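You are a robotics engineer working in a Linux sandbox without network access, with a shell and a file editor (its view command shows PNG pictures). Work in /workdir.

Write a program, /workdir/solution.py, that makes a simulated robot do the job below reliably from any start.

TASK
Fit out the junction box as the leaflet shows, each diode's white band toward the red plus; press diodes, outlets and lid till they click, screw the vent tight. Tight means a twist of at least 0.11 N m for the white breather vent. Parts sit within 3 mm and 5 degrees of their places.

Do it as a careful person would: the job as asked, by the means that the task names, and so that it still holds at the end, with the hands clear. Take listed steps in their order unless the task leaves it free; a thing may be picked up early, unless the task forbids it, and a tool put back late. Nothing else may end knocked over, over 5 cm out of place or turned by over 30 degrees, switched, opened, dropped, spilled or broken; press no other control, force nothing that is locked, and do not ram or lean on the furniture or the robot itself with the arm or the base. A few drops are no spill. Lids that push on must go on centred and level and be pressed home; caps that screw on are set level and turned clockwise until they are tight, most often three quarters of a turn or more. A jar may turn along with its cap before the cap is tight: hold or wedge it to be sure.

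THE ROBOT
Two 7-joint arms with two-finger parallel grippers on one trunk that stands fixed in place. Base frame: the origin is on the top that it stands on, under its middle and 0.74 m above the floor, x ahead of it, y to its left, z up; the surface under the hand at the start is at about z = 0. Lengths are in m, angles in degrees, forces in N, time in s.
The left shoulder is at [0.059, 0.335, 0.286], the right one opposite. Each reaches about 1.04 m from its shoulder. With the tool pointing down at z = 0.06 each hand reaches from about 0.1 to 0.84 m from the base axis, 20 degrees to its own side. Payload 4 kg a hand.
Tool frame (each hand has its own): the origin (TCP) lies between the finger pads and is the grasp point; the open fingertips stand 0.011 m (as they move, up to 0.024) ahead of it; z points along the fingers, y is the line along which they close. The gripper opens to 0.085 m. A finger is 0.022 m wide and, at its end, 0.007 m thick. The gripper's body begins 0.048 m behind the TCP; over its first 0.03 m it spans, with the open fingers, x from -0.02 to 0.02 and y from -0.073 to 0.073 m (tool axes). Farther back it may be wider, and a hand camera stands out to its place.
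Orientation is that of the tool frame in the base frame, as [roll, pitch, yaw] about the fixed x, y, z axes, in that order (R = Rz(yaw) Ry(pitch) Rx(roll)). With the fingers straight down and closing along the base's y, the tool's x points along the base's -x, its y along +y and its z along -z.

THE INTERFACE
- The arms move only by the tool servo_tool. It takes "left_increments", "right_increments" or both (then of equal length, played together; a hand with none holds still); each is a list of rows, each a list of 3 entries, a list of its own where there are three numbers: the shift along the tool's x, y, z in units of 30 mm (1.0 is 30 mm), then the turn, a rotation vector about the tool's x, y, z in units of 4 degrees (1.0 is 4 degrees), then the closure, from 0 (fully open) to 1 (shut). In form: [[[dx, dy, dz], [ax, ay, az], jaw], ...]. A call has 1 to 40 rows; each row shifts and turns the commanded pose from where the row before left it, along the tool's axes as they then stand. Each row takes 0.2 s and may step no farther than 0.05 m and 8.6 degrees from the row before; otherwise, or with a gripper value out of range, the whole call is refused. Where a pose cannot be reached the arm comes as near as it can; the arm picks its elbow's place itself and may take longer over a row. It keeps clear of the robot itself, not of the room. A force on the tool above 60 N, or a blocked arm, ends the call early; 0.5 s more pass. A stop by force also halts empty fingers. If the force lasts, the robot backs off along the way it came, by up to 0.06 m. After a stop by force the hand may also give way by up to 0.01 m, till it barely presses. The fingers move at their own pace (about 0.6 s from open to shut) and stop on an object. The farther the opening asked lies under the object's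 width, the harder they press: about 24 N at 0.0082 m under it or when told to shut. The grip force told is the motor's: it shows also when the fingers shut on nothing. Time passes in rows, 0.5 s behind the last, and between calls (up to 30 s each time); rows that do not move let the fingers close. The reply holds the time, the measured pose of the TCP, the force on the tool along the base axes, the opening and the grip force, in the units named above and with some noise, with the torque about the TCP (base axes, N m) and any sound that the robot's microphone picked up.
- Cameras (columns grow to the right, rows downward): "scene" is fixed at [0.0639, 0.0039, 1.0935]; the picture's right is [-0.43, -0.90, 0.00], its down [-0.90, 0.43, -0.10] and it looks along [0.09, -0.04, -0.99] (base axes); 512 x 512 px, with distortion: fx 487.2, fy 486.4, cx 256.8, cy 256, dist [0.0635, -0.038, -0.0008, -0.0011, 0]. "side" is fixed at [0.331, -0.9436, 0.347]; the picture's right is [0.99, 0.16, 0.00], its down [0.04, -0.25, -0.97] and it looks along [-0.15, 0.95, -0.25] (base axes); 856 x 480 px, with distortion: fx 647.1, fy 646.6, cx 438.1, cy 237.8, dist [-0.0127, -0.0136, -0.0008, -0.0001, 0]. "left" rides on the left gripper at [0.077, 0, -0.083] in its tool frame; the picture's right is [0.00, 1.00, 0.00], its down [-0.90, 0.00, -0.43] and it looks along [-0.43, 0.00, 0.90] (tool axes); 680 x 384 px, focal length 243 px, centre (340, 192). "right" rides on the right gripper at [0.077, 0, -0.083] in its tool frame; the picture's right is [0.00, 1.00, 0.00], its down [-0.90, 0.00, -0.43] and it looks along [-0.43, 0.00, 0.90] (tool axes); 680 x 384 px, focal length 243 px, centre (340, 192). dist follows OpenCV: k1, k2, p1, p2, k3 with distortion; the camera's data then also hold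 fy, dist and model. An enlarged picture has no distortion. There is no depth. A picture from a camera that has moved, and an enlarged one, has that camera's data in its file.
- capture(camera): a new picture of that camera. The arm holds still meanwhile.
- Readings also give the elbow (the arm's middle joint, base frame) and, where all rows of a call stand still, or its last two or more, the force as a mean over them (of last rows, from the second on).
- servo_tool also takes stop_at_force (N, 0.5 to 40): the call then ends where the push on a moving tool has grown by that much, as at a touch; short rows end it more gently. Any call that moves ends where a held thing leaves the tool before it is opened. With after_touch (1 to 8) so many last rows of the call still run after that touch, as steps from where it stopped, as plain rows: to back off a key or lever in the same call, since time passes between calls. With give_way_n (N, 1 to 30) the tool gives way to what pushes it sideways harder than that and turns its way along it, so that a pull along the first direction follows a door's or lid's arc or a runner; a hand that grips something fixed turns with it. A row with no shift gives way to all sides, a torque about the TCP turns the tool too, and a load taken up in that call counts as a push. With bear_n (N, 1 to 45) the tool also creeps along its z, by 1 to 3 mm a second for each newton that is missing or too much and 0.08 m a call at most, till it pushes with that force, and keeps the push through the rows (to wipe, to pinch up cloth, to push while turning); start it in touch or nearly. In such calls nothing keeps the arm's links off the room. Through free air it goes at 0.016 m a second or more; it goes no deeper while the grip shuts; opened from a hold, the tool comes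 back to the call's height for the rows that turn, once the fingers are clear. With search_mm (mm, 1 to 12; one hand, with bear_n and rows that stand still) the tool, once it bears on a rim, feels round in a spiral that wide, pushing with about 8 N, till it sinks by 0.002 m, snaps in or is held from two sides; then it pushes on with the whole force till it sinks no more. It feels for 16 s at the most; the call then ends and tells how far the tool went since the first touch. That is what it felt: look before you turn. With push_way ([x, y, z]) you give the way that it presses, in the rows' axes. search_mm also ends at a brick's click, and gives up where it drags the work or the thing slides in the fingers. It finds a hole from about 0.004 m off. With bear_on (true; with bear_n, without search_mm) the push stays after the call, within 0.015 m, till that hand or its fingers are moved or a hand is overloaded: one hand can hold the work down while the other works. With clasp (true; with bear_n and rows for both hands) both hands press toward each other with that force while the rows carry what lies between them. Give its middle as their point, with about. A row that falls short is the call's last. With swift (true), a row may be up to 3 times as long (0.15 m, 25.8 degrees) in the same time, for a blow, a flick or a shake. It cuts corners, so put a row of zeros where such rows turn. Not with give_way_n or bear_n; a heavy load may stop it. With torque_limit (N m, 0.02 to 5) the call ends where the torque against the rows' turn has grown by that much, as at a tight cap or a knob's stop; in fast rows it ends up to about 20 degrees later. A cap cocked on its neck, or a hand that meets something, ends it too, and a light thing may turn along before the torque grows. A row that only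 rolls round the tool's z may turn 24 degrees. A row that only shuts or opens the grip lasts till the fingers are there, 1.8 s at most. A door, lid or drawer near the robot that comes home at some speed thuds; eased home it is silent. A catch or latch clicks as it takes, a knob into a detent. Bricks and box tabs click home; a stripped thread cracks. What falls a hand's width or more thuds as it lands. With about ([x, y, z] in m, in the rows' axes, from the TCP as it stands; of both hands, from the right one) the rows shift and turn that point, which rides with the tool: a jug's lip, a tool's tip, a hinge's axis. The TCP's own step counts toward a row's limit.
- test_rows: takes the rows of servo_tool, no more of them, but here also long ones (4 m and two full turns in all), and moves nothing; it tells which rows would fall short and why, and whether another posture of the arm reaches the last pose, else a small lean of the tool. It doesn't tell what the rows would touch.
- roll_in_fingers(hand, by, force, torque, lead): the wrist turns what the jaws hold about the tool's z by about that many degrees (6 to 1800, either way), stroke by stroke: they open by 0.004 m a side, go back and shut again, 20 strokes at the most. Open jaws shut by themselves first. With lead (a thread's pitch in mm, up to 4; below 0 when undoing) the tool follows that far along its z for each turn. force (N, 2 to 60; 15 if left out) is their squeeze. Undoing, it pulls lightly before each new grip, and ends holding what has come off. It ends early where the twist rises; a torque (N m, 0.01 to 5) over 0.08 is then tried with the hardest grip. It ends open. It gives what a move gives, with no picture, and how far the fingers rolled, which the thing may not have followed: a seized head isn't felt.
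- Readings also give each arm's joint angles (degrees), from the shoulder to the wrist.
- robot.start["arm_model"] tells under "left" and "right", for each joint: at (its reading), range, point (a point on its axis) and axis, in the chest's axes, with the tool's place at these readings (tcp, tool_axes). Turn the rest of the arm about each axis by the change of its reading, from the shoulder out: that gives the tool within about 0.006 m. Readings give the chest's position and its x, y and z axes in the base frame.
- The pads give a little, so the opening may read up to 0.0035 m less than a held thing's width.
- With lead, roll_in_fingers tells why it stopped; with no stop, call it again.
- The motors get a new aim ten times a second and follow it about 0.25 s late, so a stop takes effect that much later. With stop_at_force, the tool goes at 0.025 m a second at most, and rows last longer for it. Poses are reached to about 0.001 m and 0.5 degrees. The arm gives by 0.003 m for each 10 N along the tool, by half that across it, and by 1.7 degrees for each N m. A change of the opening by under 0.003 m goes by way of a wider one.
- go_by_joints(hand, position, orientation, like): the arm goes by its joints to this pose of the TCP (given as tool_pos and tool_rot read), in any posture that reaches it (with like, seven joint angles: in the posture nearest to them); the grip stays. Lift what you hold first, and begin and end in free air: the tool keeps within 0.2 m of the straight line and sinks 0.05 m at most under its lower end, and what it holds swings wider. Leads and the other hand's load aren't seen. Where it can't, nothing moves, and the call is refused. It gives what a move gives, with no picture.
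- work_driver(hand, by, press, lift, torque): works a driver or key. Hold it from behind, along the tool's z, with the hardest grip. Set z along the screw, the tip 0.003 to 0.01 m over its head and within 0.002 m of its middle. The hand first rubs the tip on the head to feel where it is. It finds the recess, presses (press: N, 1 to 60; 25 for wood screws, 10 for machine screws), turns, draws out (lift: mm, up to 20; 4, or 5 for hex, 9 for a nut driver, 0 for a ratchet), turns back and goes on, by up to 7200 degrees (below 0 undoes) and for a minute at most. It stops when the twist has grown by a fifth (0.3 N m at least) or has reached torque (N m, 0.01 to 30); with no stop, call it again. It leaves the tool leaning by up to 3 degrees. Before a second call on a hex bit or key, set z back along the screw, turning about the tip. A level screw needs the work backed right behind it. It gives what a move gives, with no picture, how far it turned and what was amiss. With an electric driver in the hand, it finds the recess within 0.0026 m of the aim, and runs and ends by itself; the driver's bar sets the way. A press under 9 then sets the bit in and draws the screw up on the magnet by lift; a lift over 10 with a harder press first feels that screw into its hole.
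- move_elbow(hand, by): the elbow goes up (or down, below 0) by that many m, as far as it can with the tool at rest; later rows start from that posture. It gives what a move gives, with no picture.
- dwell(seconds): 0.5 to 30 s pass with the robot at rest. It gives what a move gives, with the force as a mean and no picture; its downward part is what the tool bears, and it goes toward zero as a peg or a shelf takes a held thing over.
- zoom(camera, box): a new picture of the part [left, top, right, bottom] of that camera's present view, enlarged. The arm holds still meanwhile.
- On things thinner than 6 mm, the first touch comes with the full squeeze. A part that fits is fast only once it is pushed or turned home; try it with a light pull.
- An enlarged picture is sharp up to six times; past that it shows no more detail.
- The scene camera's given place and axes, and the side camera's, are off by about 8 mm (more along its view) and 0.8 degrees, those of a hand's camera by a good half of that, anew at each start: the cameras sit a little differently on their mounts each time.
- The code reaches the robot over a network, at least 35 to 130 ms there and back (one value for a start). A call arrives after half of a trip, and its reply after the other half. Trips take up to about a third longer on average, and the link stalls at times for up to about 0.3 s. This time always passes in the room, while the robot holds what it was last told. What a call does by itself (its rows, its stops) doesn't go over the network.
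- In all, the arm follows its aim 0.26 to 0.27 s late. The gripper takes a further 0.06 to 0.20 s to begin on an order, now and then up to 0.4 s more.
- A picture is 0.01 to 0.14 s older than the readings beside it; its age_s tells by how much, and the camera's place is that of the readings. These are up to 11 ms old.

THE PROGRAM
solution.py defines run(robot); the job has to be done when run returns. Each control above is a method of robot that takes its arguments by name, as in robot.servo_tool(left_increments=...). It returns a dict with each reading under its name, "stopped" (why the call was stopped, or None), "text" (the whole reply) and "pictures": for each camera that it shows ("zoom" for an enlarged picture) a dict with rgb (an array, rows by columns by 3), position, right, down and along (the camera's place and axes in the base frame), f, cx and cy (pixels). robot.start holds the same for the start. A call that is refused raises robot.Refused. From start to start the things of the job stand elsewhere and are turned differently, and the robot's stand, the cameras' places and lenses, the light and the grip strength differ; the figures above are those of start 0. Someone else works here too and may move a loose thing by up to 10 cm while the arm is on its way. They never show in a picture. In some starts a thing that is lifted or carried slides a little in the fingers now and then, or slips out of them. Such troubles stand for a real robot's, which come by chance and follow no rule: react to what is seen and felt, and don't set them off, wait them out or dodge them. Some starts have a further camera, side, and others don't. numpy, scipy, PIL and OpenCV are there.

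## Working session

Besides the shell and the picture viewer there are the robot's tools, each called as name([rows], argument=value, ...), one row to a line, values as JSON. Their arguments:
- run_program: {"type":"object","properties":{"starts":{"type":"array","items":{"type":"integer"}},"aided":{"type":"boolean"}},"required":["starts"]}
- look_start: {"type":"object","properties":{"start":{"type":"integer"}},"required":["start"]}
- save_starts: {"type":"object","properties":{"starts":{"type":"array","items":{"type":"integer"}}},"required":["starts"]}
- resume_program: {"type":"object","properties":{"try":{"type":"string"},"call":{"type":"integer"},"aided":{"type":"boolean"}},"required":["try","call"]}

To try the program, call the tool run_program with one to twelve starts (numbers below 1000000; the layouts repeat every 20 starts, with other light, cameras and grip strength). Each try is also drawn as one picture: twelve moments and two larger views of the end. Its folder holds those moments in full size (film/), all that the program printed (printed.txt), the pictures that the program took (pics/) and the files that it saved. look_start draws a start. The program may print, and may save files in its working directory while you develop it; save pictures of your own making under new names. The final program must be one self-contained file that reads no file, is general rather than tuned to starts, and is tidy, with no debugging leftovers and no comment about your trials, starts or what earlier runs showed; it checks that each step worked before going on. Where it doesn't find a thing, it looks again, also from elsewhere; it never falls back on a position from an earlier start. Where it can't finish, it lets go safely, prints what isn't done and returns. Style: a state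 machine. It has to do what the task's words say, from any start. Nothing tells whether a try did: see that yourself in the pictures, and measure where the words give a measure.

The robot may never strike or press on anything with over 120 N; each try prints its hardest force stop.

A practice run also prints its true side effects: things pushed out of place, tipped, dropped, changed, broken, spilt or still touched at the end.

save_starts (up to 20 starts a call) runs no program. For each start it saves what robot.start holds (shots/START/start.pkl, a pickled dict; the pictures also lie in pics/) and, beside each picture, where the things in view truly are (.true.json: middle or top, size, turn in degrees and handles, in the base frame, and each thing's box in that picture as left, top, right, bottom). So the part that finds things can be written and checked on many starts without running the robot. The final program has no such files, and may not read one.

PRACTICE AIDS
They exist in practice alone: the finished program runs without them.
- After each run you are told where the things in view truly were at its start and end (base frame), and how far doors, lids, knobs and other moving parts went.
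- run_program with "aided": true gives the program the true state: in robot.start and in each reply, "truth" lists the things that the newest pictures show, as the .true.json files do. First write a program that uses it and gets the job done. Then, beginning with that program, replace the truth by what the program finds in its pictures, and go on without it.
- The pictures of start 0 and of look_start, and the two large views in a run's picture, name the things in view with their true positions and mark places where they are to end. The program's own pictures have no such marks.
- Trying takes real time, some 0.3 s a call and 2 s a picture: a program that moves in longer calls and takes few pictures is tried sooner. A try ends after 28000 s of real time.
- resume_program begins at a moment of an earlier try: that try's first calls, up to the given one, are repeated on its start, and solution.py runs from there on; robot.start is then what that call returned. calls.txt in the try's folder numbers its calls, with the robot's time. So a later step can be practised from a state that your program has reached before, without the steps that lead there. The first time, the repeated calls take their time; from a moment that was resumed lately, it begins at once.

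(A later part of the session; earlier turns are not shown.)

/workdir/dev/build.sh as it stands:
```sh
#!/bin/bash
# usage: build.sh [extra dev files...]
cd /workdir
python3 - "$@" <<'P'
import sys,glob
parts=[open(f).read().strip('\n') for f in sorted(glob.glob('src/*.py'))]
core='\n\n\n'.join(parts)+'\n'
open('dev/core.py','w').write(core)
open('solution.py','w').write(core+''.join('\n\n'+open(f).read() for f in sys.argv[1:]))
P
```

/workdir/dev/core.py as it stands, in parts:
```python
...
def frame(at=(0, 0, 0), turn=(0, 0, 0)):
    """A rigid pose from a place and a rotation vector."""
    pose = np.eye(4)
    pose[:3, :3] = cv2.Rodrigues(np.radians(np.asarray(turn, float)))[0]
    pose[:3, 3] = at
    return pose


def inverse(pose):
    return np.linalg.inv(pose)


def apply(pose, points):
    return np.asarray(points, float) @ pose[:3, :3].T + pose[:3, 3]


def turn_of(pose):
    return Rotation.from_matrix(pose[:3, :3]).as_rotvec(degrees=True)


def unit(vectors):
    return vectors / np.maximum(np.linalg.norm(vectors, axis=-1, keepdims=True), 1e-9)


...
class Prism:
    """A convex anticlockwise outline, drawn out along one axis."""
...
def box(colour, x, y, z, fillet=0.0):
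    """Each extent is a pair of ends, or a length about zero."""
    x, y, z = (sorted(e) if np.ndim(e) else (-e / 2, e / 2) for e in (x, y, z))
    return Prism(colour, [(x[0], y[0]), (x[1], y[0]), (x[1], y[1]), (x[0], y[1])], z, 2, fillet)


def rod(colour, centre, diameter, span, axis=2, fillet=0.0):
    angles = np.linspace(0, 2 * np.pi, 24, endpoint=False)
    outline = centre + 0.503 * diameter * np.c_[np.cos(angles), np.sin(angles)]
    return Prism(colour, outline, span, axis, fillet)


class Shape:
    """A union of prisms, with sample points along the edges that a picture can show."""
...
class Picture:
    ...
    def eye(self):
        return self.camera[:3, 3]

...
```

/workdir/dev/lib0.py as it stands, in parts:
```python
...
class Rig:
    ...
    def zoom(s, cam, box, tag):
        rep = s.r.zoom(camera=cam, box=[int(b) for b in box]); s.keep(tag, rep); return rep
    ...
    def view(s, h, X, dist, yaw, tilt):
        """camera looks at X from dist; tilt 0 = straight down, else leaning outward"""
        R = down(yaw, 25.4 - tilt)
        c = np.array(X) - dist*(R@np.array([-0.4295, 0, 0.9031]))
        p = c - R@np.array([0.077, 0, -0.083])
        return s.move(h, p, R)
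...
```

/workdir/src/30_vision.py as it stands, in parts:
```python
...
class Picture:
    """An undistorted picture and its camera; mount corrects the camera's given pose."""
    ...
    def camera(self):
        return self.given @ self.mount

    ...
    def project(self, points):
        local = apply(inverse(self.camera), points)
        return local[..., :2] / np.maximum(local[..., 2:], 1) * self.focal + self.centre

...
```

View /workdir/view/a.png

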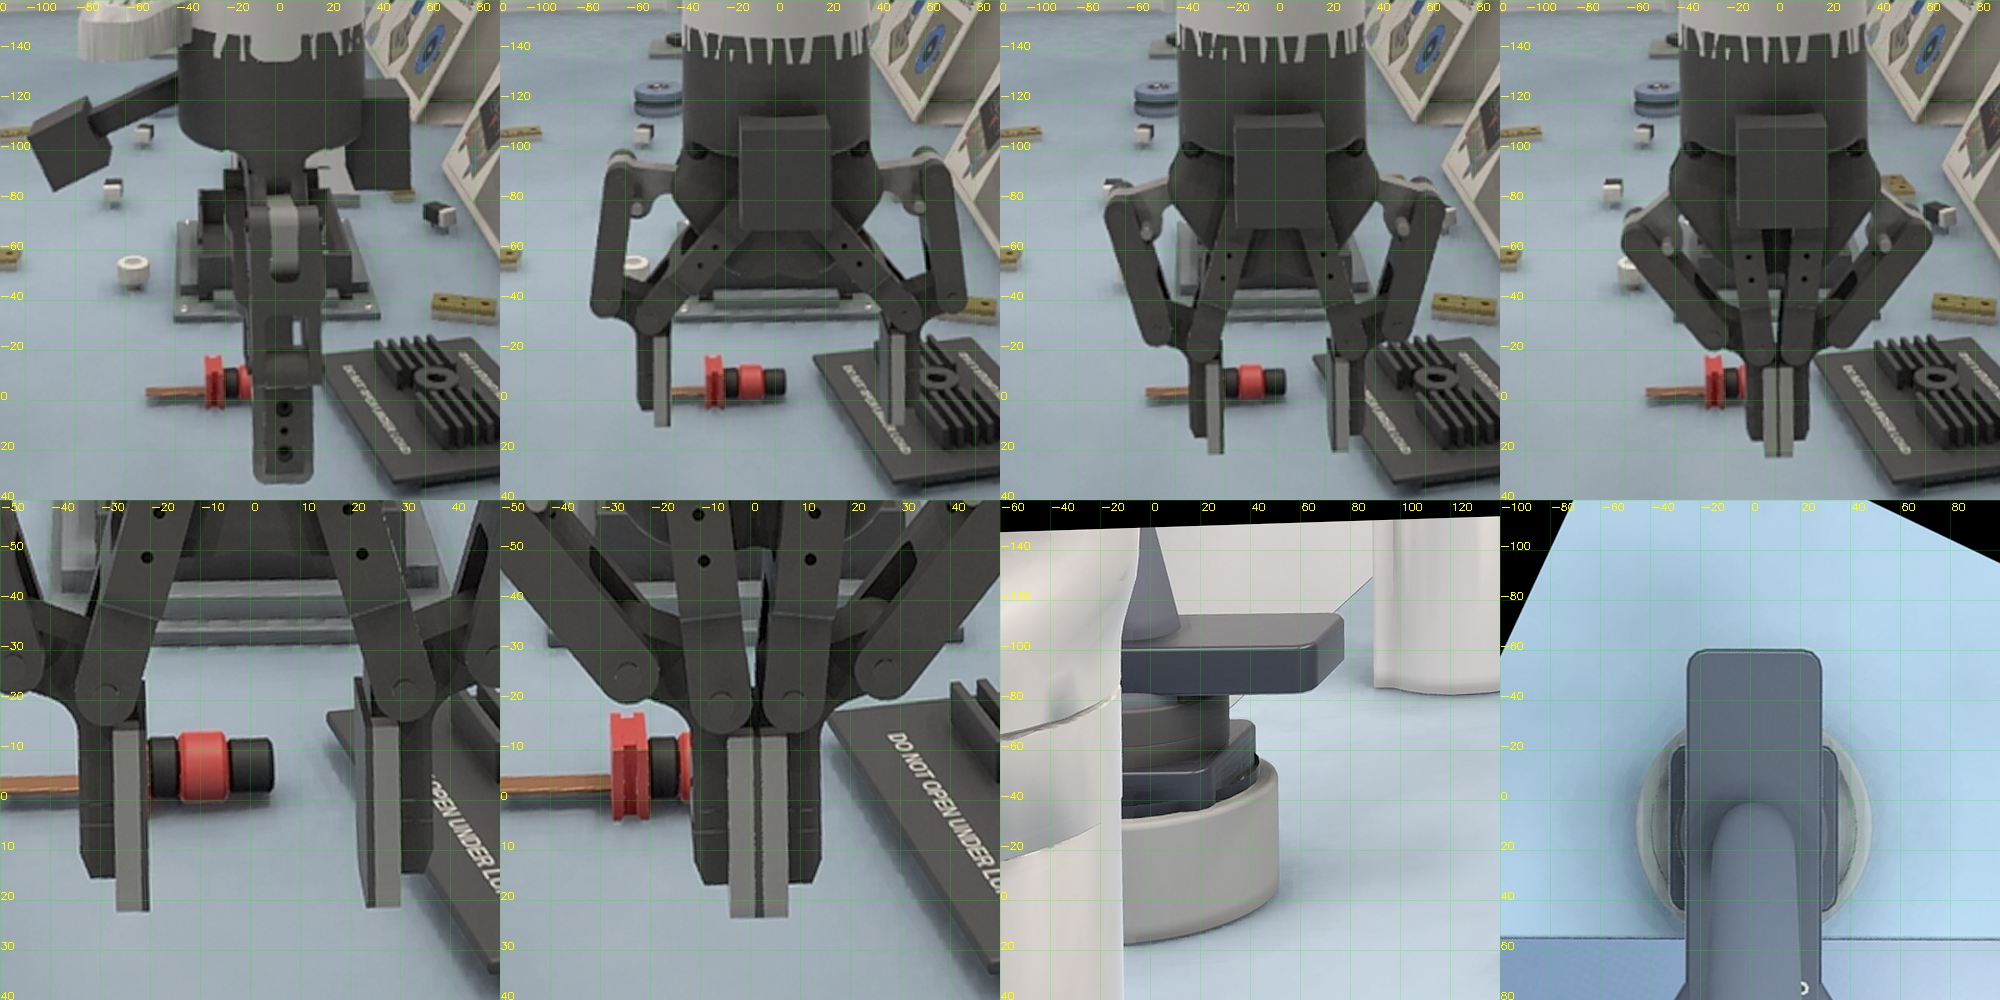

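```bash
cd /workdir; cat > src/20_parts.py <<'E'
# ---------------------------------------------------------------- the parts

BOTH = (1, -1)
FLOOR, RIM = 10.0, 36.0      # the housing's floor and rim over the bench
ROW, PITCH = 6.0, 26.0       # the row of terminals in the housing


def about(middle, length):
    return middle - length / 2, middle + length / 2


def print_on(height):
    return height, height + 0.02


def housing_shape():
    """The housing in its nest: x points away from the notches, y toward the red plus."""
    ink, wall, front = print_on(FLOOR + 0.3), (6, RIM), (-50, -47)
    prisms = [box("red", about(37, 14.4), about(52, 4.4), ink),
              box("red", about(37, 4.4), about(52, 14.4), ink),
              box("blue", about(37, 4.4), about(-52, 14.4), ink),
              box("nest", 132, 168, (0, 5.6), 0.5),
              box("black", 100, 132, (6, FLOOR), 0.5),
              box("black", (47, 50), 132, wall, 0.5),
              box("black", front, 132, (6, 16), 0.5)]
    prisms += [box("black", front, y, wall, 0.5) for y in ((-66, -45.4), (-32.6, 30.6), (47.4, 66))]
    for y in (PITCH, 0, -PITCH):
        prisms += [box("white", about(37, 1.15), about(y, 20.4), ink),
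                   box("white", about(37, 10.4), (y + 3.8, y + 6.15), ink),
                   Prism("white", [(31.65, y - 5.25), (42.35, y - 5.25), (37, y + 4.2)], ink)]
    for side in BOTH:
        prisms += [box("black", 100, (side * 63, side * 66), wall, 0.5),
                   box("nest", (side * 50.6, side * 58.6), 106, (5, 16), 0.5),
                   box("nest", 80, (side * 66.6, side * 74.6), (5, 16), 0.5)]
        prisms += [rod("black", (ROW + side * 13, k * PITCH), 5, (9, 16.5), fillet=1)
                   for k in (-1.5, -0.5, 0.5, 1.5)]
    return Shape(prisms, 1.5)


def block_shape():
    prisms = [box("white", 40, 18, (0, 6)), box("brass", 40, 18, (6, 10))]
    for side in BOTH:
        prisms += [rod("hole", (side * 13, 0), 5.5, print_on(10)),
                   rod("hole", (0, side * 5), 3.4, print_on(10))]
    return Shape(prisms)


def diode_shape():
    """The white band is at +y."""
    return Shape([box("black", 14, (-11.5, 6.3), (7, 19), 0.8), box("white", 14, (6.3, 11.5), (7, 19), 0.8)]
                 + [rod("steel", (0, side * 8), 3, (0, 7), fillet=0.6) for side in BOTH], 0.7)


def outlet_shape(colour, web, tip):
    """The origin is under the groove that takes the wall; the copper strip points along x."""
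    axis = (0, 10)
    return Shape([box(colour, (1.8, 4.9), 22, (0, 20), 0.2), box(colour, (-4.9, -1.8), 22, (0, 20), 0.2),
                  box(colour, 9, web, (0, 20)), box("copper", (4.9, 38), 7.8, (4.2, 5.4)),
                  rod("black", axis, 15.3, (-13.4, -4.9), 0, 1), rod(colour, axis, 17.8, (-27.2, -13.4), 0, 1.5),
                  rod("black", axis, tip, (-40, -27.2), 0, 1.5)])


def lid_shape():
    prisms = [box("black", 100, 132, (6, 9.5), 0.8), box("black", 93, 125, (0, 6)),
              rod("black", (0, 0), 23.4, (9, 21.5), fillet=0.3), rod("hole", (0, 0), 11, print_on(21.5))]
    prisms += [box("black", about(8 * k, 3.4), (side * 13.4, side * 50), (9, 22), 0.6)
               for k in range(-2, 3) for side in BOTH]
    return Shape(prisms, 2.0)


def vent_shape():
    return Shape([rod("white", (0, 0), 21.7, (7, 18.8), fillet=0.8), rod("steel", (0, 0), 10, (0, 7), fillet=0.8),
                  rod("grey", (0, 0), 12, print_on(18.8))])


HOUSING = housing_shape()
E
cat > src/40_arm.py <<'E'
# ---------------------------------------------------------------- the arms

UPPER_ARM, FOREARM, WRIST_TO_TCP = 421.0, 314.0, 310.0
WIDEST = 85.0
CRUISE = 100.0               # TCP height at which an empty hand clears everything on the bench
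DOWN = frame(turn=(0, 180, 0))


class Setback(Exception):
    """A step did not work out."""


def fingertip(opening):
    """How far the fingertips stand ahead of the TCP."""
    return float(np.interp(opening, (0, 14, 22, 42, 64, 75, 85), (23.9, 24.2, 24.0, 22.1, 18.0, 14.8, 10.8)))


def hand_shape(opening):
    tip, half = fingertip(opening), opening / 2
    prisms = [box("black", 40, 130, (-100, -55)), box("black", (-55, 40), 80, (-300, -82)),
              box("black", (40, 100), 34, (-170, -84))]
    for side in BOTH:
        prisms += [box("black", 22, (side * half, side * (half + 7)), (tip - 38, tip)),
                   box("black", 16, (side * half, side * (half + 13)), (tip - 38, tip - 6.5)),
                   box("black", 30, (side * half, side * (half + 16)), (-60, tip - 37)),
                   box("black", 30, (side * half, side * (half + 34)), (-60, tip - 43))]
    return Shape(prisms, 4.0)


def hand_pose(at, heading, lean=0.0):
    """Fingers down; at heading zero they close along y and the camera is on the robot's side."""
    return frame(at, (0, 0, heading)) @ DOWN @ frame(turn=(0, lean, 0))


def raised(pose, by):
    return frame((0, 0, by)) @ pose


def between(start, end, stride, swing):
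    """Evenly spaced poses after start up to end."""
    shift, turn = end[:3, 3] - start[:3, 3], turn_of(inverse(start) @ end)
    count = int(max(np.linalg.norm(shift) / stride, np.linalg.norm(turn) / swing)) + 1
    return [frame(shift * k / count) @ start @ frame(turn=turn * k / count) for k in range(1, count + 1)]


def pushed_out(pose, point, centre, radius):
    """The pose shifted level so that the point is at least radius from the centre."""
    away = point[:2] - centre[:2]
    return frame((*(unit(away) * max(0.0, radius - np.linalg.norm(away))), 0)) @ pose


class Arm:
    """One arm with its gripper and its camera."""

    def __init__(self, robot, name):
        self.robot, self.name, self.reading = robot, name, robot.start
        self.sign = 1 if name == "right" else -1
        joints = 1000 * (np.array(robot.start["arm_model"][name]["point"]) + robot.start["chest position"])
        self.shoulder = np.r_[joints[0, :2], joints[1, 2]]
        self.closure = 0.0
        self.mount = np.eye(4)
        self.lens = Picture(robot.start["pictures"][name], self.mount)
        self.lens.given = inverse(self.pose) @ self.lens.given

    def read(self, what):
        return np.array(self.reading[f"{self.name}_{what}"], float)

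    @property
    def pose(self):
        turn = Rotation.from_euler("xyz", self.read("tool_rot"), degrees=True)
        return frame(1000 * self.read("tool_pos"), turn.as_rotvec(degrees=True))

    @property
    def opening(self):
        return 1000 * float(self.read("gripper_width"))

    def bearing(self, point):
        return np.degrees(np.arctan2(point[1] - self.shoulder[1], point[0] - self.shoulder[0]))

    def posture(self, pose):
        """Joint angles with the elbow up, or None where the pose is out of easy reach."""
        wrist = apply(pose, (0, 0, -WRIST_TO_TCP))
        line = wrist - self.shoulder
        span = np.linalg.norm(line)
        if not 262 < span < 705:
            return None
        at_wrist = np.degrees(np.arccos((FOREARM ** 2 + span ** 2 - UPPER_ARM ** 2) / (2 * FOREARM * span)))
        at_shoulder = np.degrees(np.arccos((UPPER_ARM ** 2 + span ** 2 - FOREARM ** 2) / (2 * UPPER_ARM * span)))
        slope, bearing = np.degrees(np.arccos(line[2] / span)), self.bearing(wrist)
        forearm = frame(turn=(0, 0, bearing)) @ frame(turn=(0, slope + at_wrist, 0))
        hand = forearm[:3, :3].T @ pose[:3, :3]
        twist, bend, spin = np.degrees([np.arctan2(hand[1, 2], hand[0, 2]), np.arccos(np.clip(hand[2, 2], -1, 1)),
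                                        np.arctan2(hand[2, 1], hand[2, 0])])
        if abs(bearing) > 125 or abs(twist) > 85 or not 8 < bend < 108 or abs(spin) > 168:
            return None
        return np.array([self.sign * bearing, slope - at_shoulder, 0, at_wrist + at_shoulder,
                         -self.sign * twist, bend, self.sign * spin])

    def rows(self, poses):
        steps = [inverse(a) @ b for a, b in zip([self.pose] + poses, poses)]
        return [[(step[:3, 3] / 30).tolist(), (turn_of(step) / 4).tolist(), self.closure] for step in steps]

    def rest(self, count):
        return [[[0, 0, 0], [0, 0, 0], self.closure]] * count

    def play(self, rows, **options):
        """Runs rows; tells whether they all ran."""
        for first in range(0, len(rows), 40):
            self.reading = self.robot.servo_tool(**{f"{self.name}_increments": rows[first:first + 40]}, **options)
            if self.reading["stopped"]:
                return False
        return True

    def can_follow(self, poses):
        sparse = poses[::-(len(poses) // 40 + 1)][::-1]
        return "fall short" not in self.robot.test_rows(**{f"{self.name}_increments": self.rows(sparse)})["text"]

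    def glide(self, goal, stride=20.0, **options):
        """A straight move, stride a row."""
        return self.play(self.rows(between(self.pose, goal, stride, 6)) + self.rest(1), **options)

    def _heading(self, pose, spin):
        """The pose as a heading, counted on from the last joint's angle, and a tilt."""
        tilt = Rotation.align_vectors([pose[:3, 2]], [(0, 0, -1)])[0].as_rotvec(degrees=True)
        level = frame(turn=-tilt) @ pose
        heading = np.degrees(np.arctan2(-level[0, 1], level[1, 1]))
        near = self.bearing(apply(pose, (0, 0, -WRIST_TO_TCP))) + 180 + self.sign * spin
        return np.r_[heading + 360 * round((near - heading) / 360), turn_of(inverse(level) @ pose)]

    def _clear_of_trunk(self, pose):
        pose = pushed_out(pose, apply(pose, (0, 0, -WRIST_TO_TCP)), self.shoulder, 262)
        for post in (np.zeros(3), self.shoulder * (1, -1, 1)):
            pose = pushed_out(pose, pose[:3, 3], post, 175)
        return pose

    def route(self, goal, joints, height):
        """Up, over and down, turning the way that the last joint has room for."""
        ends = [raised(pose, max(0.0, height - pose[2, 3])) for pose in (self.pose, goal)]
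        first, last = (np.r_[self._clear_of_trunk(pose)[:3, 3], self._heading(pose, spin)]
                       for pose, spin in zip(ends, (self.read("joint angles")[6], joints[6])))
        change = last - first
        count = int(max(np.linalg.norm(change[:3]) / 36, np.linalg.norm(change[3:]) / 8)) + 2
        sweep = [self._clear_of_trunk(hand_pose(state[:3], state[3]) @ frame(turn=state[4:]))
                 for state in np.linspace(first, last, count)]
        poses = [self.pose]
        for corner in [ends[0], *sweep, ends[1], goal]:
            if not np.allclose(corner, poses[-1], atol=1e-4):
                poses += between(poses[-1], corner, 45, 8.4)
        return poses[1:] or poses

    def travel(self, goal, height=CRUISE):
        joints = self.posture(goal)
        if joints is None:
            raise Setback("a pose is out of reach")
        poses = self.route(goal, joints, height)
        if not self.can_follow(poses):
            self._change_posture(goal)
            poses = self.route(goal, joints, height)
            if not self.can_follow(poses):
                raise Setback("the arm finds no way to a pose")
        if not self.play(self.rows(poses) + self.rest(2)):
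            raise Setback(self.reading["stopped"])

    def _change_posture(self, goal):
        """Goes by the joints, high over the bench, to an elbow-up posture near the goal."""
        self.glide(raised(self.pose, max(0.0, 200 - self.pose[2, 3])), 40)
        above = self._clear_of_trunk(raised(goal, max(0.0, 200 - goal[2, 3])))
        joints = self.posture(above)
        self.reading = self.robot.go_by_joints(
            hand=self.name, position=(above[:3, 3] / 1000).tolist(),
            orientation=Rotation.from_matrix(above[:3, :3]).as_euler("xyz", degrees=True).tolist(),
            like=(self.posture(goal) if joints is None else joints).tolist())

    def park(self):
        """Out to the arm's own side, clear of the other arm and of the scene camera's view."""
        place = np.r_[self.shoulder[:2] + (130, -self.sign * 320), 230]
        if np.linalg.norm(self.pose[:3, 3] - place) > 20:
            spin = np.clip(self.sign * self.read("joint angles")[6], -110, 110)
            self.travel(hand_pose(place, self.bearing(place) + 180 + spin), 180)

    def open_to(self, opening):
        self.closure = float(np.clip(1 - opening / WIDEST, 0, 1))
        self.play(self.rest(2))

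    def look(self, point=None, radius=None):
        """A picture, enlarged so as to show just what lies within radius of the point."""
        if point is None:
            return Picture(self.robot.capture(camera=self.name)["pictures"][self.name], self.mount)
        self.lens.mount = self.mount
        local = apply(inverse(self.pose), point)
        size = np.array(self.lens.rgb.shape[1::-1])
        depth = max(apply(inverse(self.lens.camera), local)[2], 1)
        half = size * np.clip(self.lens.focal * radius / depth / size[1], 1 / 12, 0.45)
        middle = np.clip(self.lens.project(local), half, size - half)
        window = np.r_[middle - half, middle + half].round().astype(int).tolist()
        return Picture(self.robot.zoom(camera=self.name, box=window)["pictures"]["zoom"], self.mount)
E
cat > dev/trace.py <<'E'
import pickle as _pk, time as _tm
class Tap:
    """dev only: logs calls and keeps pictures"""
    def __init__(s, robot, verbose=True):
        s._r = robot; s.start = robot.start; s.Refused = robot.Refused; s.log = []; s.tag = ''; s.n = 0; s.t0 = _tm.time(); s.v = verbose; s.truth = robot.start.get('truth'); s.last = robot.start; s.lines = []
    def say(s, *a):
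        s.lines.append(' '.join(str(np.round(x, 2).tolist()) if isinstance(x, (np.ndarray, np.floating, float)) else str(x) for x in a))
    def __getattr__(s, name):
        f = getattr(s._r, name)
        def g(**kw):
            r = f(**kw); s.n += 1
            s.truth = r.get('truth', s.truth)
            for k, v in r['pictures'].items():
                d = dict(v); d['rgb'] = cv2.imencode('.jpg', np.asarray(v['rgb'])[:, :, ::-1], [cv2.IMWRITE_JPEG_QUALITY, 97, cv2.IMWRITE_JPEG_SAMPLING_FACTOR, 0x111111])[1]
                d.update(tag=s.tag, cam=kw.get('camera'), n=s.n, truth=r.get('truth'), read={a: b for a, b in s.last.items() if a.startswith(('left_', 'right_'))}); s.log.append(d)
            if 'time' in r:
                s.last = r
                h = kw.get('hand') or ('left' if 'left_increments' in kw else 'right')
                txt = ' | '.join(l for l in r['text'].split('\n') if not l.startswith(('left_', 'right_', 'chest', 'time', 'right joints', 'left joints')))
                opt = {k: v for k, v in kw.items() if 'incr' not in k and k not in ('hand', 'position', 'orientation', 'like')}
                s.say(' #%d' % s.n, r['time'], '' if name == 'servo_tool' else name, h[0], opt or '', (np.array(r[h+'_tool_pos'])*1000).round(1), 'F', r[h+'_ft_force'], 'M', r[h+'_moment'], 'w', round(r[h+'_gripper_width']*1000, 1), r[h+'_gripper_force'], txt.replace("the force on the tool changed by as much as was asked; the commanded pose now lies on the row's line, as far along as the tool got", 'TOUCH'))
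            elif name == 'test_rows' and 'short' in r['text']: s.say(' #%d' % s.n, r['text'], s.last['left_joint angles'], s.last['right_joint angles'])
            return r
        return g
    def save(s):
        _pk.dump(s.log, open('log.pkl', 'wb')); open('trace.txt', 'w').write('\n'.join(s.lines)+'\n'); print('real %.0f s' % (_tm.time()-s.t0))
E
cat > dev/e2.py <<'E'
def run(robot):
    robot = Tap(robot)
    try:
        T = {(t['name'], tuple(t['centre'])): t for t in robot.start['truth'] if 'centre' in t}
        arms = [Arm(robot, n) for n in ('right', 'left')]
        for a in arms: a.park()
        robot.tag = 'scene'
        sc = Picture(robot.capture(camera='scene')['pictures']['scene'], np.eye(4))
        for x in (150, 450):
            for y in (-350, 0, 350):
                px = sc.project(np.array([[x+i*165, y+j*190, 0] for i in BOTH for j in BOTH]))
                m = px.mean(0); hw = np.abs(px-m).max(); m = np.clip(m, hw, 512-hw)
                robot.zoom(camera='scene', box=np.r_[m-hw, m+hw].round().astype(int).tolist())
                T.update({(t['name'], tuple(t['centre'])): t for t in robot.truth if 'centre' in t})
        H = [np.array(t['centre'])*1000 for t in T.values() if 'housing' in t['name']]
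        H = H[0] if H else np.array([328., -30, 21])
        for a in arms:
            robot.tag = 'cal'
            b = a.bearing(H)+180
            for spin, off, z in ((-80, (-50, 0), 110), (-80, (-20, 90), 210), (80, (-20, -90), 210), (80, (-50, 0), 110))[::-1 if a.sign*a.read('joint angles')[6] > 0 else 1]:
                g = hand_pose((H[0], H[1], z), b+spin) @ frame((*off, 0))
                try: a.travel(g); a.look(H, 90)
                except Setback as e: robot.say('SETBACK', e, g[:3, 3])
            for t in T.values():
                if not any(k in t['name'] for k in ('block', 'bypass', 'outlet', 'lid', 'vent')): continue
                X = np.array(t['centre'])*1000
                cost = [abs(np.linalg.norm(X[:2]-k.shoulder[:2])-430) for k in arms]
                if arms[int(np.argmin(cost))] is not a: continue
                robot.tag = t['name']; cur = a.sign*a.read('joint angles')[6]
                c = [hand_pose((X[0], X[1], 100), t['yaw']+90*k, l) for l in (0, -15, 15, -25, 25) for k in range(4)]
                c = [(i//4*1000+abs(a.sign*a.posture(g)[6]-cur), i, g) for i, g in enumerate(c) if a.posture(g) is not None]
                if not c: robot.say('none', X); continue
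                try:
                    a.travel(min(c)[2]); robot.say(a.posture(a.pose), a.read('joint angles'))
                    a.look(X, 90 if 'lid' in t['name'] else 55 if 'outlet' in t['name'] else 40); robot.log[-1]['thing'] = t
                except (Setback, robot.Refused) as e: robot.say('SETBACK', e, X)
            a.park()
        robot.log[0]['all'] = list(T.values())
    finally:
        robot.save()
E
dev/build.sh dev/trace.py dev/e2.py
```

```text
(no output)
```

run_program(starts=[21,26,29], aided=true)

```text
start 21: the program ran to its end; ended at 86 s after 73 calls; force stops 0; side effects: none; picture: runs/010_start21/film.png
truly, at the start (base frame, m): brass terminal block middle [0.383, 0.277, 0.005], turned -33.0 degrees; brass terminal block middle [0.185, 0.014, 0.005], turned -70.0 degrees; brass terminal block middle [0.175, 0.243, 0.005], turned -41.0 degrees; brass terminal block middle [0.436, 0.04, 0.005], turned 92.0 degrees; bypass diode middle [0.232, 0.115, 0.01], turned 67.0 degrees; bypass diode middle [0.449, 0.126, 0.01], turned -67.0 degrees; bypass diode middle [0.189, 0.175, 0.01], turned 118.0 degrees; red cable outlet middle [0.215, -0.353, 0.01], turned -149.0 degrees; blue cable outlet middle [0.049, -0.143, 0.01], turned -157.0 degrees; finned lid middle [0.387, -0.333, 0.011], turned 74.0 degrees; white breather vent middle [0.351, -0.171, 0.01], turned -55.0 degrees; junction box leaflet middle [0.587, -0.03, 0.133], turned -90.0 degrees; roller leaflet middle [0.587, 0.53, 0.133], turned -90.0 degrees; junction box housing middle [0.328, -0.03, 0.021], turned -90.0 degrees; scrap tray middle [0.378, 0.38, 0.015], turned -90.0 degrees; diode board middle [0.358, 0.16, 0.006], turned -90.0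 degrees
truly, at the end (base frame, m): brass terminal block middle [0.383, 0.277, 0.005], turned -33.0 degrees; brass terminal block middle [0.185, 0.014, 0.005], turned -70.0 degrees; brass terminal block middle [0.175, 0.243, 0.005], turned -41.0 degrees; brass terminal block middle [0.436, 0.04, 0.005], turned 92.0 degrees; bypass diode middle [0.232, 0.115, 0.01], turned 67.0 degrees; bypass diode middle [0.449, 0.126, 0.01], turned -67.0 degrees; bypass diode middle [0.189, 0.175, 0.01], turned 118.0 degrees; red cable outlet middle [0.215, -0.353, 0.01], turned -149.0 degrees; blue cable outlet middle [0.049, -0.143, 0.01], turned -157.0 degrees; finned lid middle [0.387, -0.333, 0.011], turned 74.0 degrees; white breather vent middle [0.351, -0.171, 0.01], turned -55.0 degrees; untidy teal t-shirt middle [0.266, -0.74, 0.008], its own corners (two of the hem, then the upper outer ends) [[0.075, -0.647, 0.002], [0.182, -0.56, 0.002], [0.08, -0.749, 0.008], [0.067, -0.673, 0.001]], the middle of its top edge [0.403, -0.553, 0.011], 33% lying open; roller parts board middle [0.318, 0.67, 0.01], turned -90.0 degrees; new wheel middle [0.378, 0.67, 0.021], turned -90.0 degrees; worn wheel middle [0.238, 0.39, 0.013], turned -90.0 degrees; scrap tray middle [0.378, 0.38, 0.015], turned -90.0 degrees
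real 68 s

start 26: the program ran to its end; ended at 90 s after 75 calls; force stops 0; side effects: none; picture: runs/010_start26/film.png
truly, at the start (base frame, m): brass terminal block middle [0.19, 0.206, 0.005], turned 33.0 degrees; brass terminal block middle [0.269, -0.043, 0.005], turned 66.0 degrees; brass terminal block middle [0.303, 0.23, 0.005], turned 88.0 degrees; brass terminal block middle [0.311, 0.341, 0.005], turned 30.0 degrees; bypass diode middle [0.234, 0.304, 0.01], turned 15.0 degrees; bypass diode middle [0.477, 0.068, 0.01], turned -67.0 degrees; bypass diode middle [0.174, 0.125, 0.01], turned -152.0 degrees; red cable outlet middle [0.502, -0.048, 0.01], turned 176.0 degrees; blue cable outlet middle [0.206, -0.244, 0.01], turned -28.0 degrees; finned lid middle [0.345, -0.242, 0.011], turned 37.0 degrees; white breather vent middle [0.306, -0.128, 0.01], turned -136.0 degrees; junction box leaflet middle [0.637, 0.02, 0.133], turned -90.0 degrees; junction box housing middle [0.378, 0.02, 0.021], turned -90.0 degrees; scrap tray middle [0.428, 0.43, 0.015], turned -90.0 degrees; worn wheel middle [0.288, 0.44, 0.013], turned -90.0 degrees; diode board middle [0.408, 0.21, 0.006], turned -90.0 degrees
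truly, at the end (base frame, m): brass terminal block middle [0.19, 0.206, 0.005], turned 33.0 degrees; brass terminal block middle [0.269, -0.043, 0.005], turned 66.0 degrees; brass terminal block middle [0.303, 0.23, 0.005], turned 88.0 degrees; brass terminal block middle [0.311, 0.341, 0.005], turned 30.0 degrees; bypass diode middle [0.234, 0.304, 0.01], turned 15.0 degrees; bypass diode middle [0.477, 0.068, 0.01], turned -67.0 degrees; bypass diode middle [0.174, 0.125, 0.01], turned -152.0 degrees; red cable outlet middle [0.502, -0.048, 0.01], turned 176.0 degrees; blue cable outlet middle [0.206, -0.244, 0.01], turned -28.0 degrees; finned lid middle [0.345, -0.242, 0.011], turned 37.0 degrees; white breather vent middle [0.306, -0.128, 0.01], turned -136.0 degrees; untidy teal t-shirt middle [0.316, -0.69, 0.008], its own corners (two of the hem, then the upper outer ends) [[0.125, -0.597, 0.002], [0.233, -0.51, 0.002], [0.131, -0.699, 0.008], [0.118, -0.623, 0.001]], the middle of its top edge [0.453, -0.503, 0.011], 33% lying open; roller parts board middle [0.368, 0.72, 0.01], turned -90.0 degrees; worn wheel middle [0.288, 0.44, 0.013], turned -90.0 degrees; new wheel middle [0.428, 0.72, 0.021], turned -90.0 degrees; scrap tray middle [0.428, 0.43, 0.015], turned -90.0 degrees
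real 71 s

start 29: the program ran to its end; ended at 84 s after 73 calls; force stops 0; side effects: none; picture: runs/010_start29/film.png
truly, at the start (base frame, m): brass terminal block middle [0.228, -0.078, 0.005], turned 37.0 degrees; brass terminal block middle [0.151, 0.169, 0.005], turned -7.0 degrees; brass terminal block middle [0.187, 0.028, 0.005], turned 69.0 degrees; brass terminal block middle [0.212, 0.238, 0.005], turned -108.0 degrees; bypass diode middle [0.083, 0.18, 0.01], turned 53.0 degrees; bypass diode middle [0.429, -0.03, 0.01], turned 104.0 degrees; bypass diode middle [0.379, 0.274, 0.007], turned -138.0 degrees; red cable outlet middle [0.253, 0.123, 0.01], turned 73.0 degrees; blue cable outlet middle [0.092, -0.233, 0.01], turned 93.0 degrees; finned lid middle [0.3, -0.211, 0.011], turned 172.0 degrees; white breather vent middle [0.446, -0.088, 0.01], turned -141.0 degrees; junction box leaflet middle [0.587, -0.03, 0.133], turned -90.0 degrees; diode board middle [0.369, 0.187, 0.006], turned -89.0 degrees; junction box housing middle [0.328, -0.03, 0.021], turned -90.0 degrees; scrap tray middle [0.378, 0.38, 0.015], turned -90.0 degrees; worn wheel middle [0.238, 0.39, 0.013], turned -90.0 degrees
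truly, at the end (base frame, m): brass terminal block middle [0.228, -0.078, 0.005], turned 37.0 degrees; brass terminal block middle [0.151, 0.169, 0.005], turned -7.0 degrees; brass terminal block middle [0.187, 0.028, 0.005], turned 69.0 degrees; brass terminal block middle [0.212, 0.238, 0.005], turned -108.0 degrees; bypass diode middle [0.083, 0.18, 0.01], turned 53.0 degrees; bypass diode middle [0.429, -0.03, 0.01], turned 104.0 degrees; bypass diode middle [0.379, 0.274, 0.007], turned -138.0 degrees; red cable outlet middle [0.253, 0.123, 0.01], turned 73.0 degrees; blue cable outlet middle [0.092, -0.233, 0.01], turned 93.0 degrees; finned lid middle [0.3, -0.211, 0.011], turned 172.0 degrees; white breather vent middle [0.446, -0.088, 0.01], turned -141.0 degrees; untidy teal t-shirt middle [0.266, -0.74, 0.008], its own corners (two of the hem, then the upper outer ends) [[0.075, -0.647, 0.002], [0.182, -0.56, 0.002], [0.08, -0.749, 0.008], [0.067, -0.673, 0.001]], the middle of its top edge [0.403, -0.553, 0.011], 33% lying open; roller parts board middle [0.318, 0.67, 0.01], turned -90.0 degrees; new wheel middle [0.378, 0.67, 0.021], turned -90.0 degrees; worn wheel middle [0.238, 0.39, 0.013], turned -90.0 degrees; scrap tray middle [0.378, 0.38, 0.015], turned -90.0 degrees
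real 68 s
```

```bash
cd /workdir; grep -hv "^ #[0-9]* [0-9.]*  [lr]" runs/01*_start2[169]/trace.txt | cut -c1-400
```

```text
[70.09, 25.63, 0.0, 118.85, -0.15, 35.73, -49.67] [58.9, 26.7, -14.6, 118.5, 10.8, 36.3, -60.4]
[78.86, 48.2, 0.0, 71.53, 0.24, 60.51, -30.28] [69.1, 50.0, -19.4, 71.1, 17.0, 61.8, -41.4]
[68.49, 36.14, 0.0, 97.5, -0.13, 46.16, -1.4] [51.6, 39.3, -26.2, 96.8, 21.8, 48.8, -20.3]
[75.65, 40.94, 0.0, 87.53, -0.17, 51.39, -47.44] [66.7, 42.2, -14.9, 87.1, 12.4, 52.3, -57.4]
[-0.43, 21.7, 0.0, 125.41, -0.18, 32.86, -15.43] [-4.1, 21.9, -4.3, 125.3, 2.7, 32.9, -18.1]
[28.75, 23.04, 0.0, 124.56, 0.6, 32.56, 5.85] [14.9, 24.4, -17.7, 124.2, 13.8, 33.4, -7.7]
[9.08, 22.13, 0.0, 125.56, -0.08, 32.22, 113.99] [-1.4, 22.9, -13.1, 125.3, 9.4, 32.6, 104.4]
[37.79, 36.21, 0.0, 97.42, 0.21, 46.49, 140.06] [21.2, 39.3, -25.9, 96.8, 21.7, 49.0, 121.6]
[27.58, 32.1, 0.0, 105.13, 0.02, 42.62, 129.3] [13.5, 34.1, -20.5, 104.6, 16.4, 44.0, 114.4]
[79.57, 54.19, 0.0, 60.74, 6.33, 51.27, 156.19] [66.1, 58.4, -32.6, 59.9, 39.8, 57.4, 138.3]
[91.2, 35.85, 0.0, 98.1, 0.07, 46.18, 155.85] [66.6, 42.7, -39.6, 97.1, 33.1, 52.5, 127.6]
[76.45, 44.35, 0.0, 80.28, 0.01, 55.65, -43.45] [68.5, 45.5, -14.3, 79.9, 12.2, 56.4, -52.4]
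[74.5, 58.18, 0.0, 49.76, -0.25, 71.86, -59.22] [71.1, 58.6, -9.0, 49.6, 7.8, 72.0, -63.1]
[76.11, 35.39, 0.0, 99.04, 0.09, 45.65, -48.48] [67.6, 36.3, -12.7, 98.7, 10.5, 46.2, -57.5]
[32.61, 41.0, 0.0, 86.79, 0.15, 52.05, -36.5] [30.0, 41.2, -4.2, 86.7, 3.7, 52.1, -39.2]
[16.74, 19.64, 0.0, 130.42, -0.56, 30.04, -69.45] [23.6, 19.5, 8.9, 130.7, -6.5, 30.2, -62.8]
 #50 left hand would fall short: row 2, 3, 4 (row 2: joint 1 at its end (1 is at the shoulder); short by 0.012 m and 0.0 degrees; another posture of the arm reaches the last pose) [171.3, -22.6, 113.2, 113.3, 24.1, 59.4, -104.7] [-24.8, 12.2, 51.7, 112.0, -10.9, 60.4, -49.3]
 #52 62.9 go_by_joints l  [337.1, -9.5, 199.6] F [-0.4, -0.3, -0.1] M [-0.02, 0.0, 0.01] w 85.6 0.0 
[60.48, 31.37, 0.0, 107.21, -0.15, 41.22, -126.57] [66.7, 31.3, 9.0, 107.6, -7.2, 41.4, -119.8]
[22.45, 16.19, 0.0, 136.03, -0.08, 27.87, -110.58] [36.6, 16.3, 17.6, 136.6, -10.4, 28.4, -98.7]
[-2.67, 15.82, 0.0, 138.27, -0.31, 25.95, -116.85] [19.4, 16.5, 27.4, 139.0, -16.9, 27.3, -97.8]
[32.22, 37.88, 0.0, 93.83, 0.0, 48.29, -55.32] [30.9, 37.9, -1.8, 93.8, 1.5, 48.3, -56.4]
[75.92, 49.22, 0.0, 69.86, 0.22, 61.28, -47.82] [69.6, 50.0, -12.6, 69.7, 11.2, 61.7, -55.0]
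[61.77, 40.52, 0.0, 88.06, -0.09, 51.29, -15.61] [50.0, 42.4, -19.5, 87.7, 16.3, 52.6, -28.5]
[79.76, 38.91, 0.0, 91.26, 0.12, 49.72, -86.94] [66.2, 41.3, -22.1, 90.7, 18.5, 51.6, -101.9]
[70.67, 27.01, 0.0, 115.61, 0.32, 37.49, -91.93] [55.8, 28.8, -20.0, 115.1, 15.6, 38.7, -106.8]
[74.97, 48.17, 0.0, 71.52, -0.11, 60.2, -92.92] [65.3, 50.0, -19.2, 71.0, 16.5, 61.6, -104.0]
[87.2, 39.87, 0.0, 89.81, -0.07, 50.4, -123.85] [78.1, 41.0, -14.7, 89.5, 12.2, 51.1, -133.8]
[38.85, 36.21, 0.0, 97.72, -0.44, 46.03, -114.75] [35.9, 36.4, -4.2, 97.6, 3.1, 46.1, -117.7]
[67.17, 37.5, 0.0, 94.28, 0.27, 48.2, -84.35] [54.8, 39.3, -19.5, 93.8, 16.4, 49.6, -97.9]
[31.85, 34.41, 0.0, 101.52, 0.13, 43.96, -82.94] [24.1, 35.2, -11.4, 101.2, 9.5, 44.5, -91.2]
[67.69, 32.46, 0.0, 104.92, 0.04, 42.53, -104.62] [64.8, 32.6, -3.9, 104.9, 3.1, 42.5, -107.2]
[10.3, 21.81, 0.0, 126.78, -0.0, 31.41, -142.4] [29.0, 22.6, 24.4, 127.5, -17.0, 32.9, -124.1]
 #65 left hand would fall short: row 20 (row 20: the arm would meet the robot's body; short by 0.023 m and 0.0 degrees; no clear posture reaches the last pose from here; it does with the tool turned by [-30.0, -2.0, 0.0] degrees about the base axes) [29.0, 22.6, 24.4, 127.5, -17.0, 32.9, -124.1] [-36.4, 10.8, 37.4, 111.3, -7.4, 60.1, -82.0]
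 #67 74.1 go_by_joints l  [114.8, -164.0, 199.5] F [0.3, -0.4, 1.1] M [0.03, 0.01, 0.01] w 85.1 0.1 
 #68 left hand would fall short: row 6 (row 6: the arm would meet the robot's body; short by 0.026 m and 0.0 degrees; no clear posture reaches the last pose from here; it does with the tool turned by [-30.0, -2.0, 0.0] degrees about the base axes) [82.4, 30.8, -1.9, 85.4, 1.3, 63.8, -87.6] [-36.4, 10.8, 37.4, 111.3, -7.4, 60.1, -82.0]
SETBACK the arm finds no way to a pose [92.0, -233.0, 10.0]
[66.1, 49.1, 0.0, 70.04, -0.23, 61.11, -57.99] [64.8, 49.2, -2.4, 70.0, 1.9, 61.1, -59.3]
```

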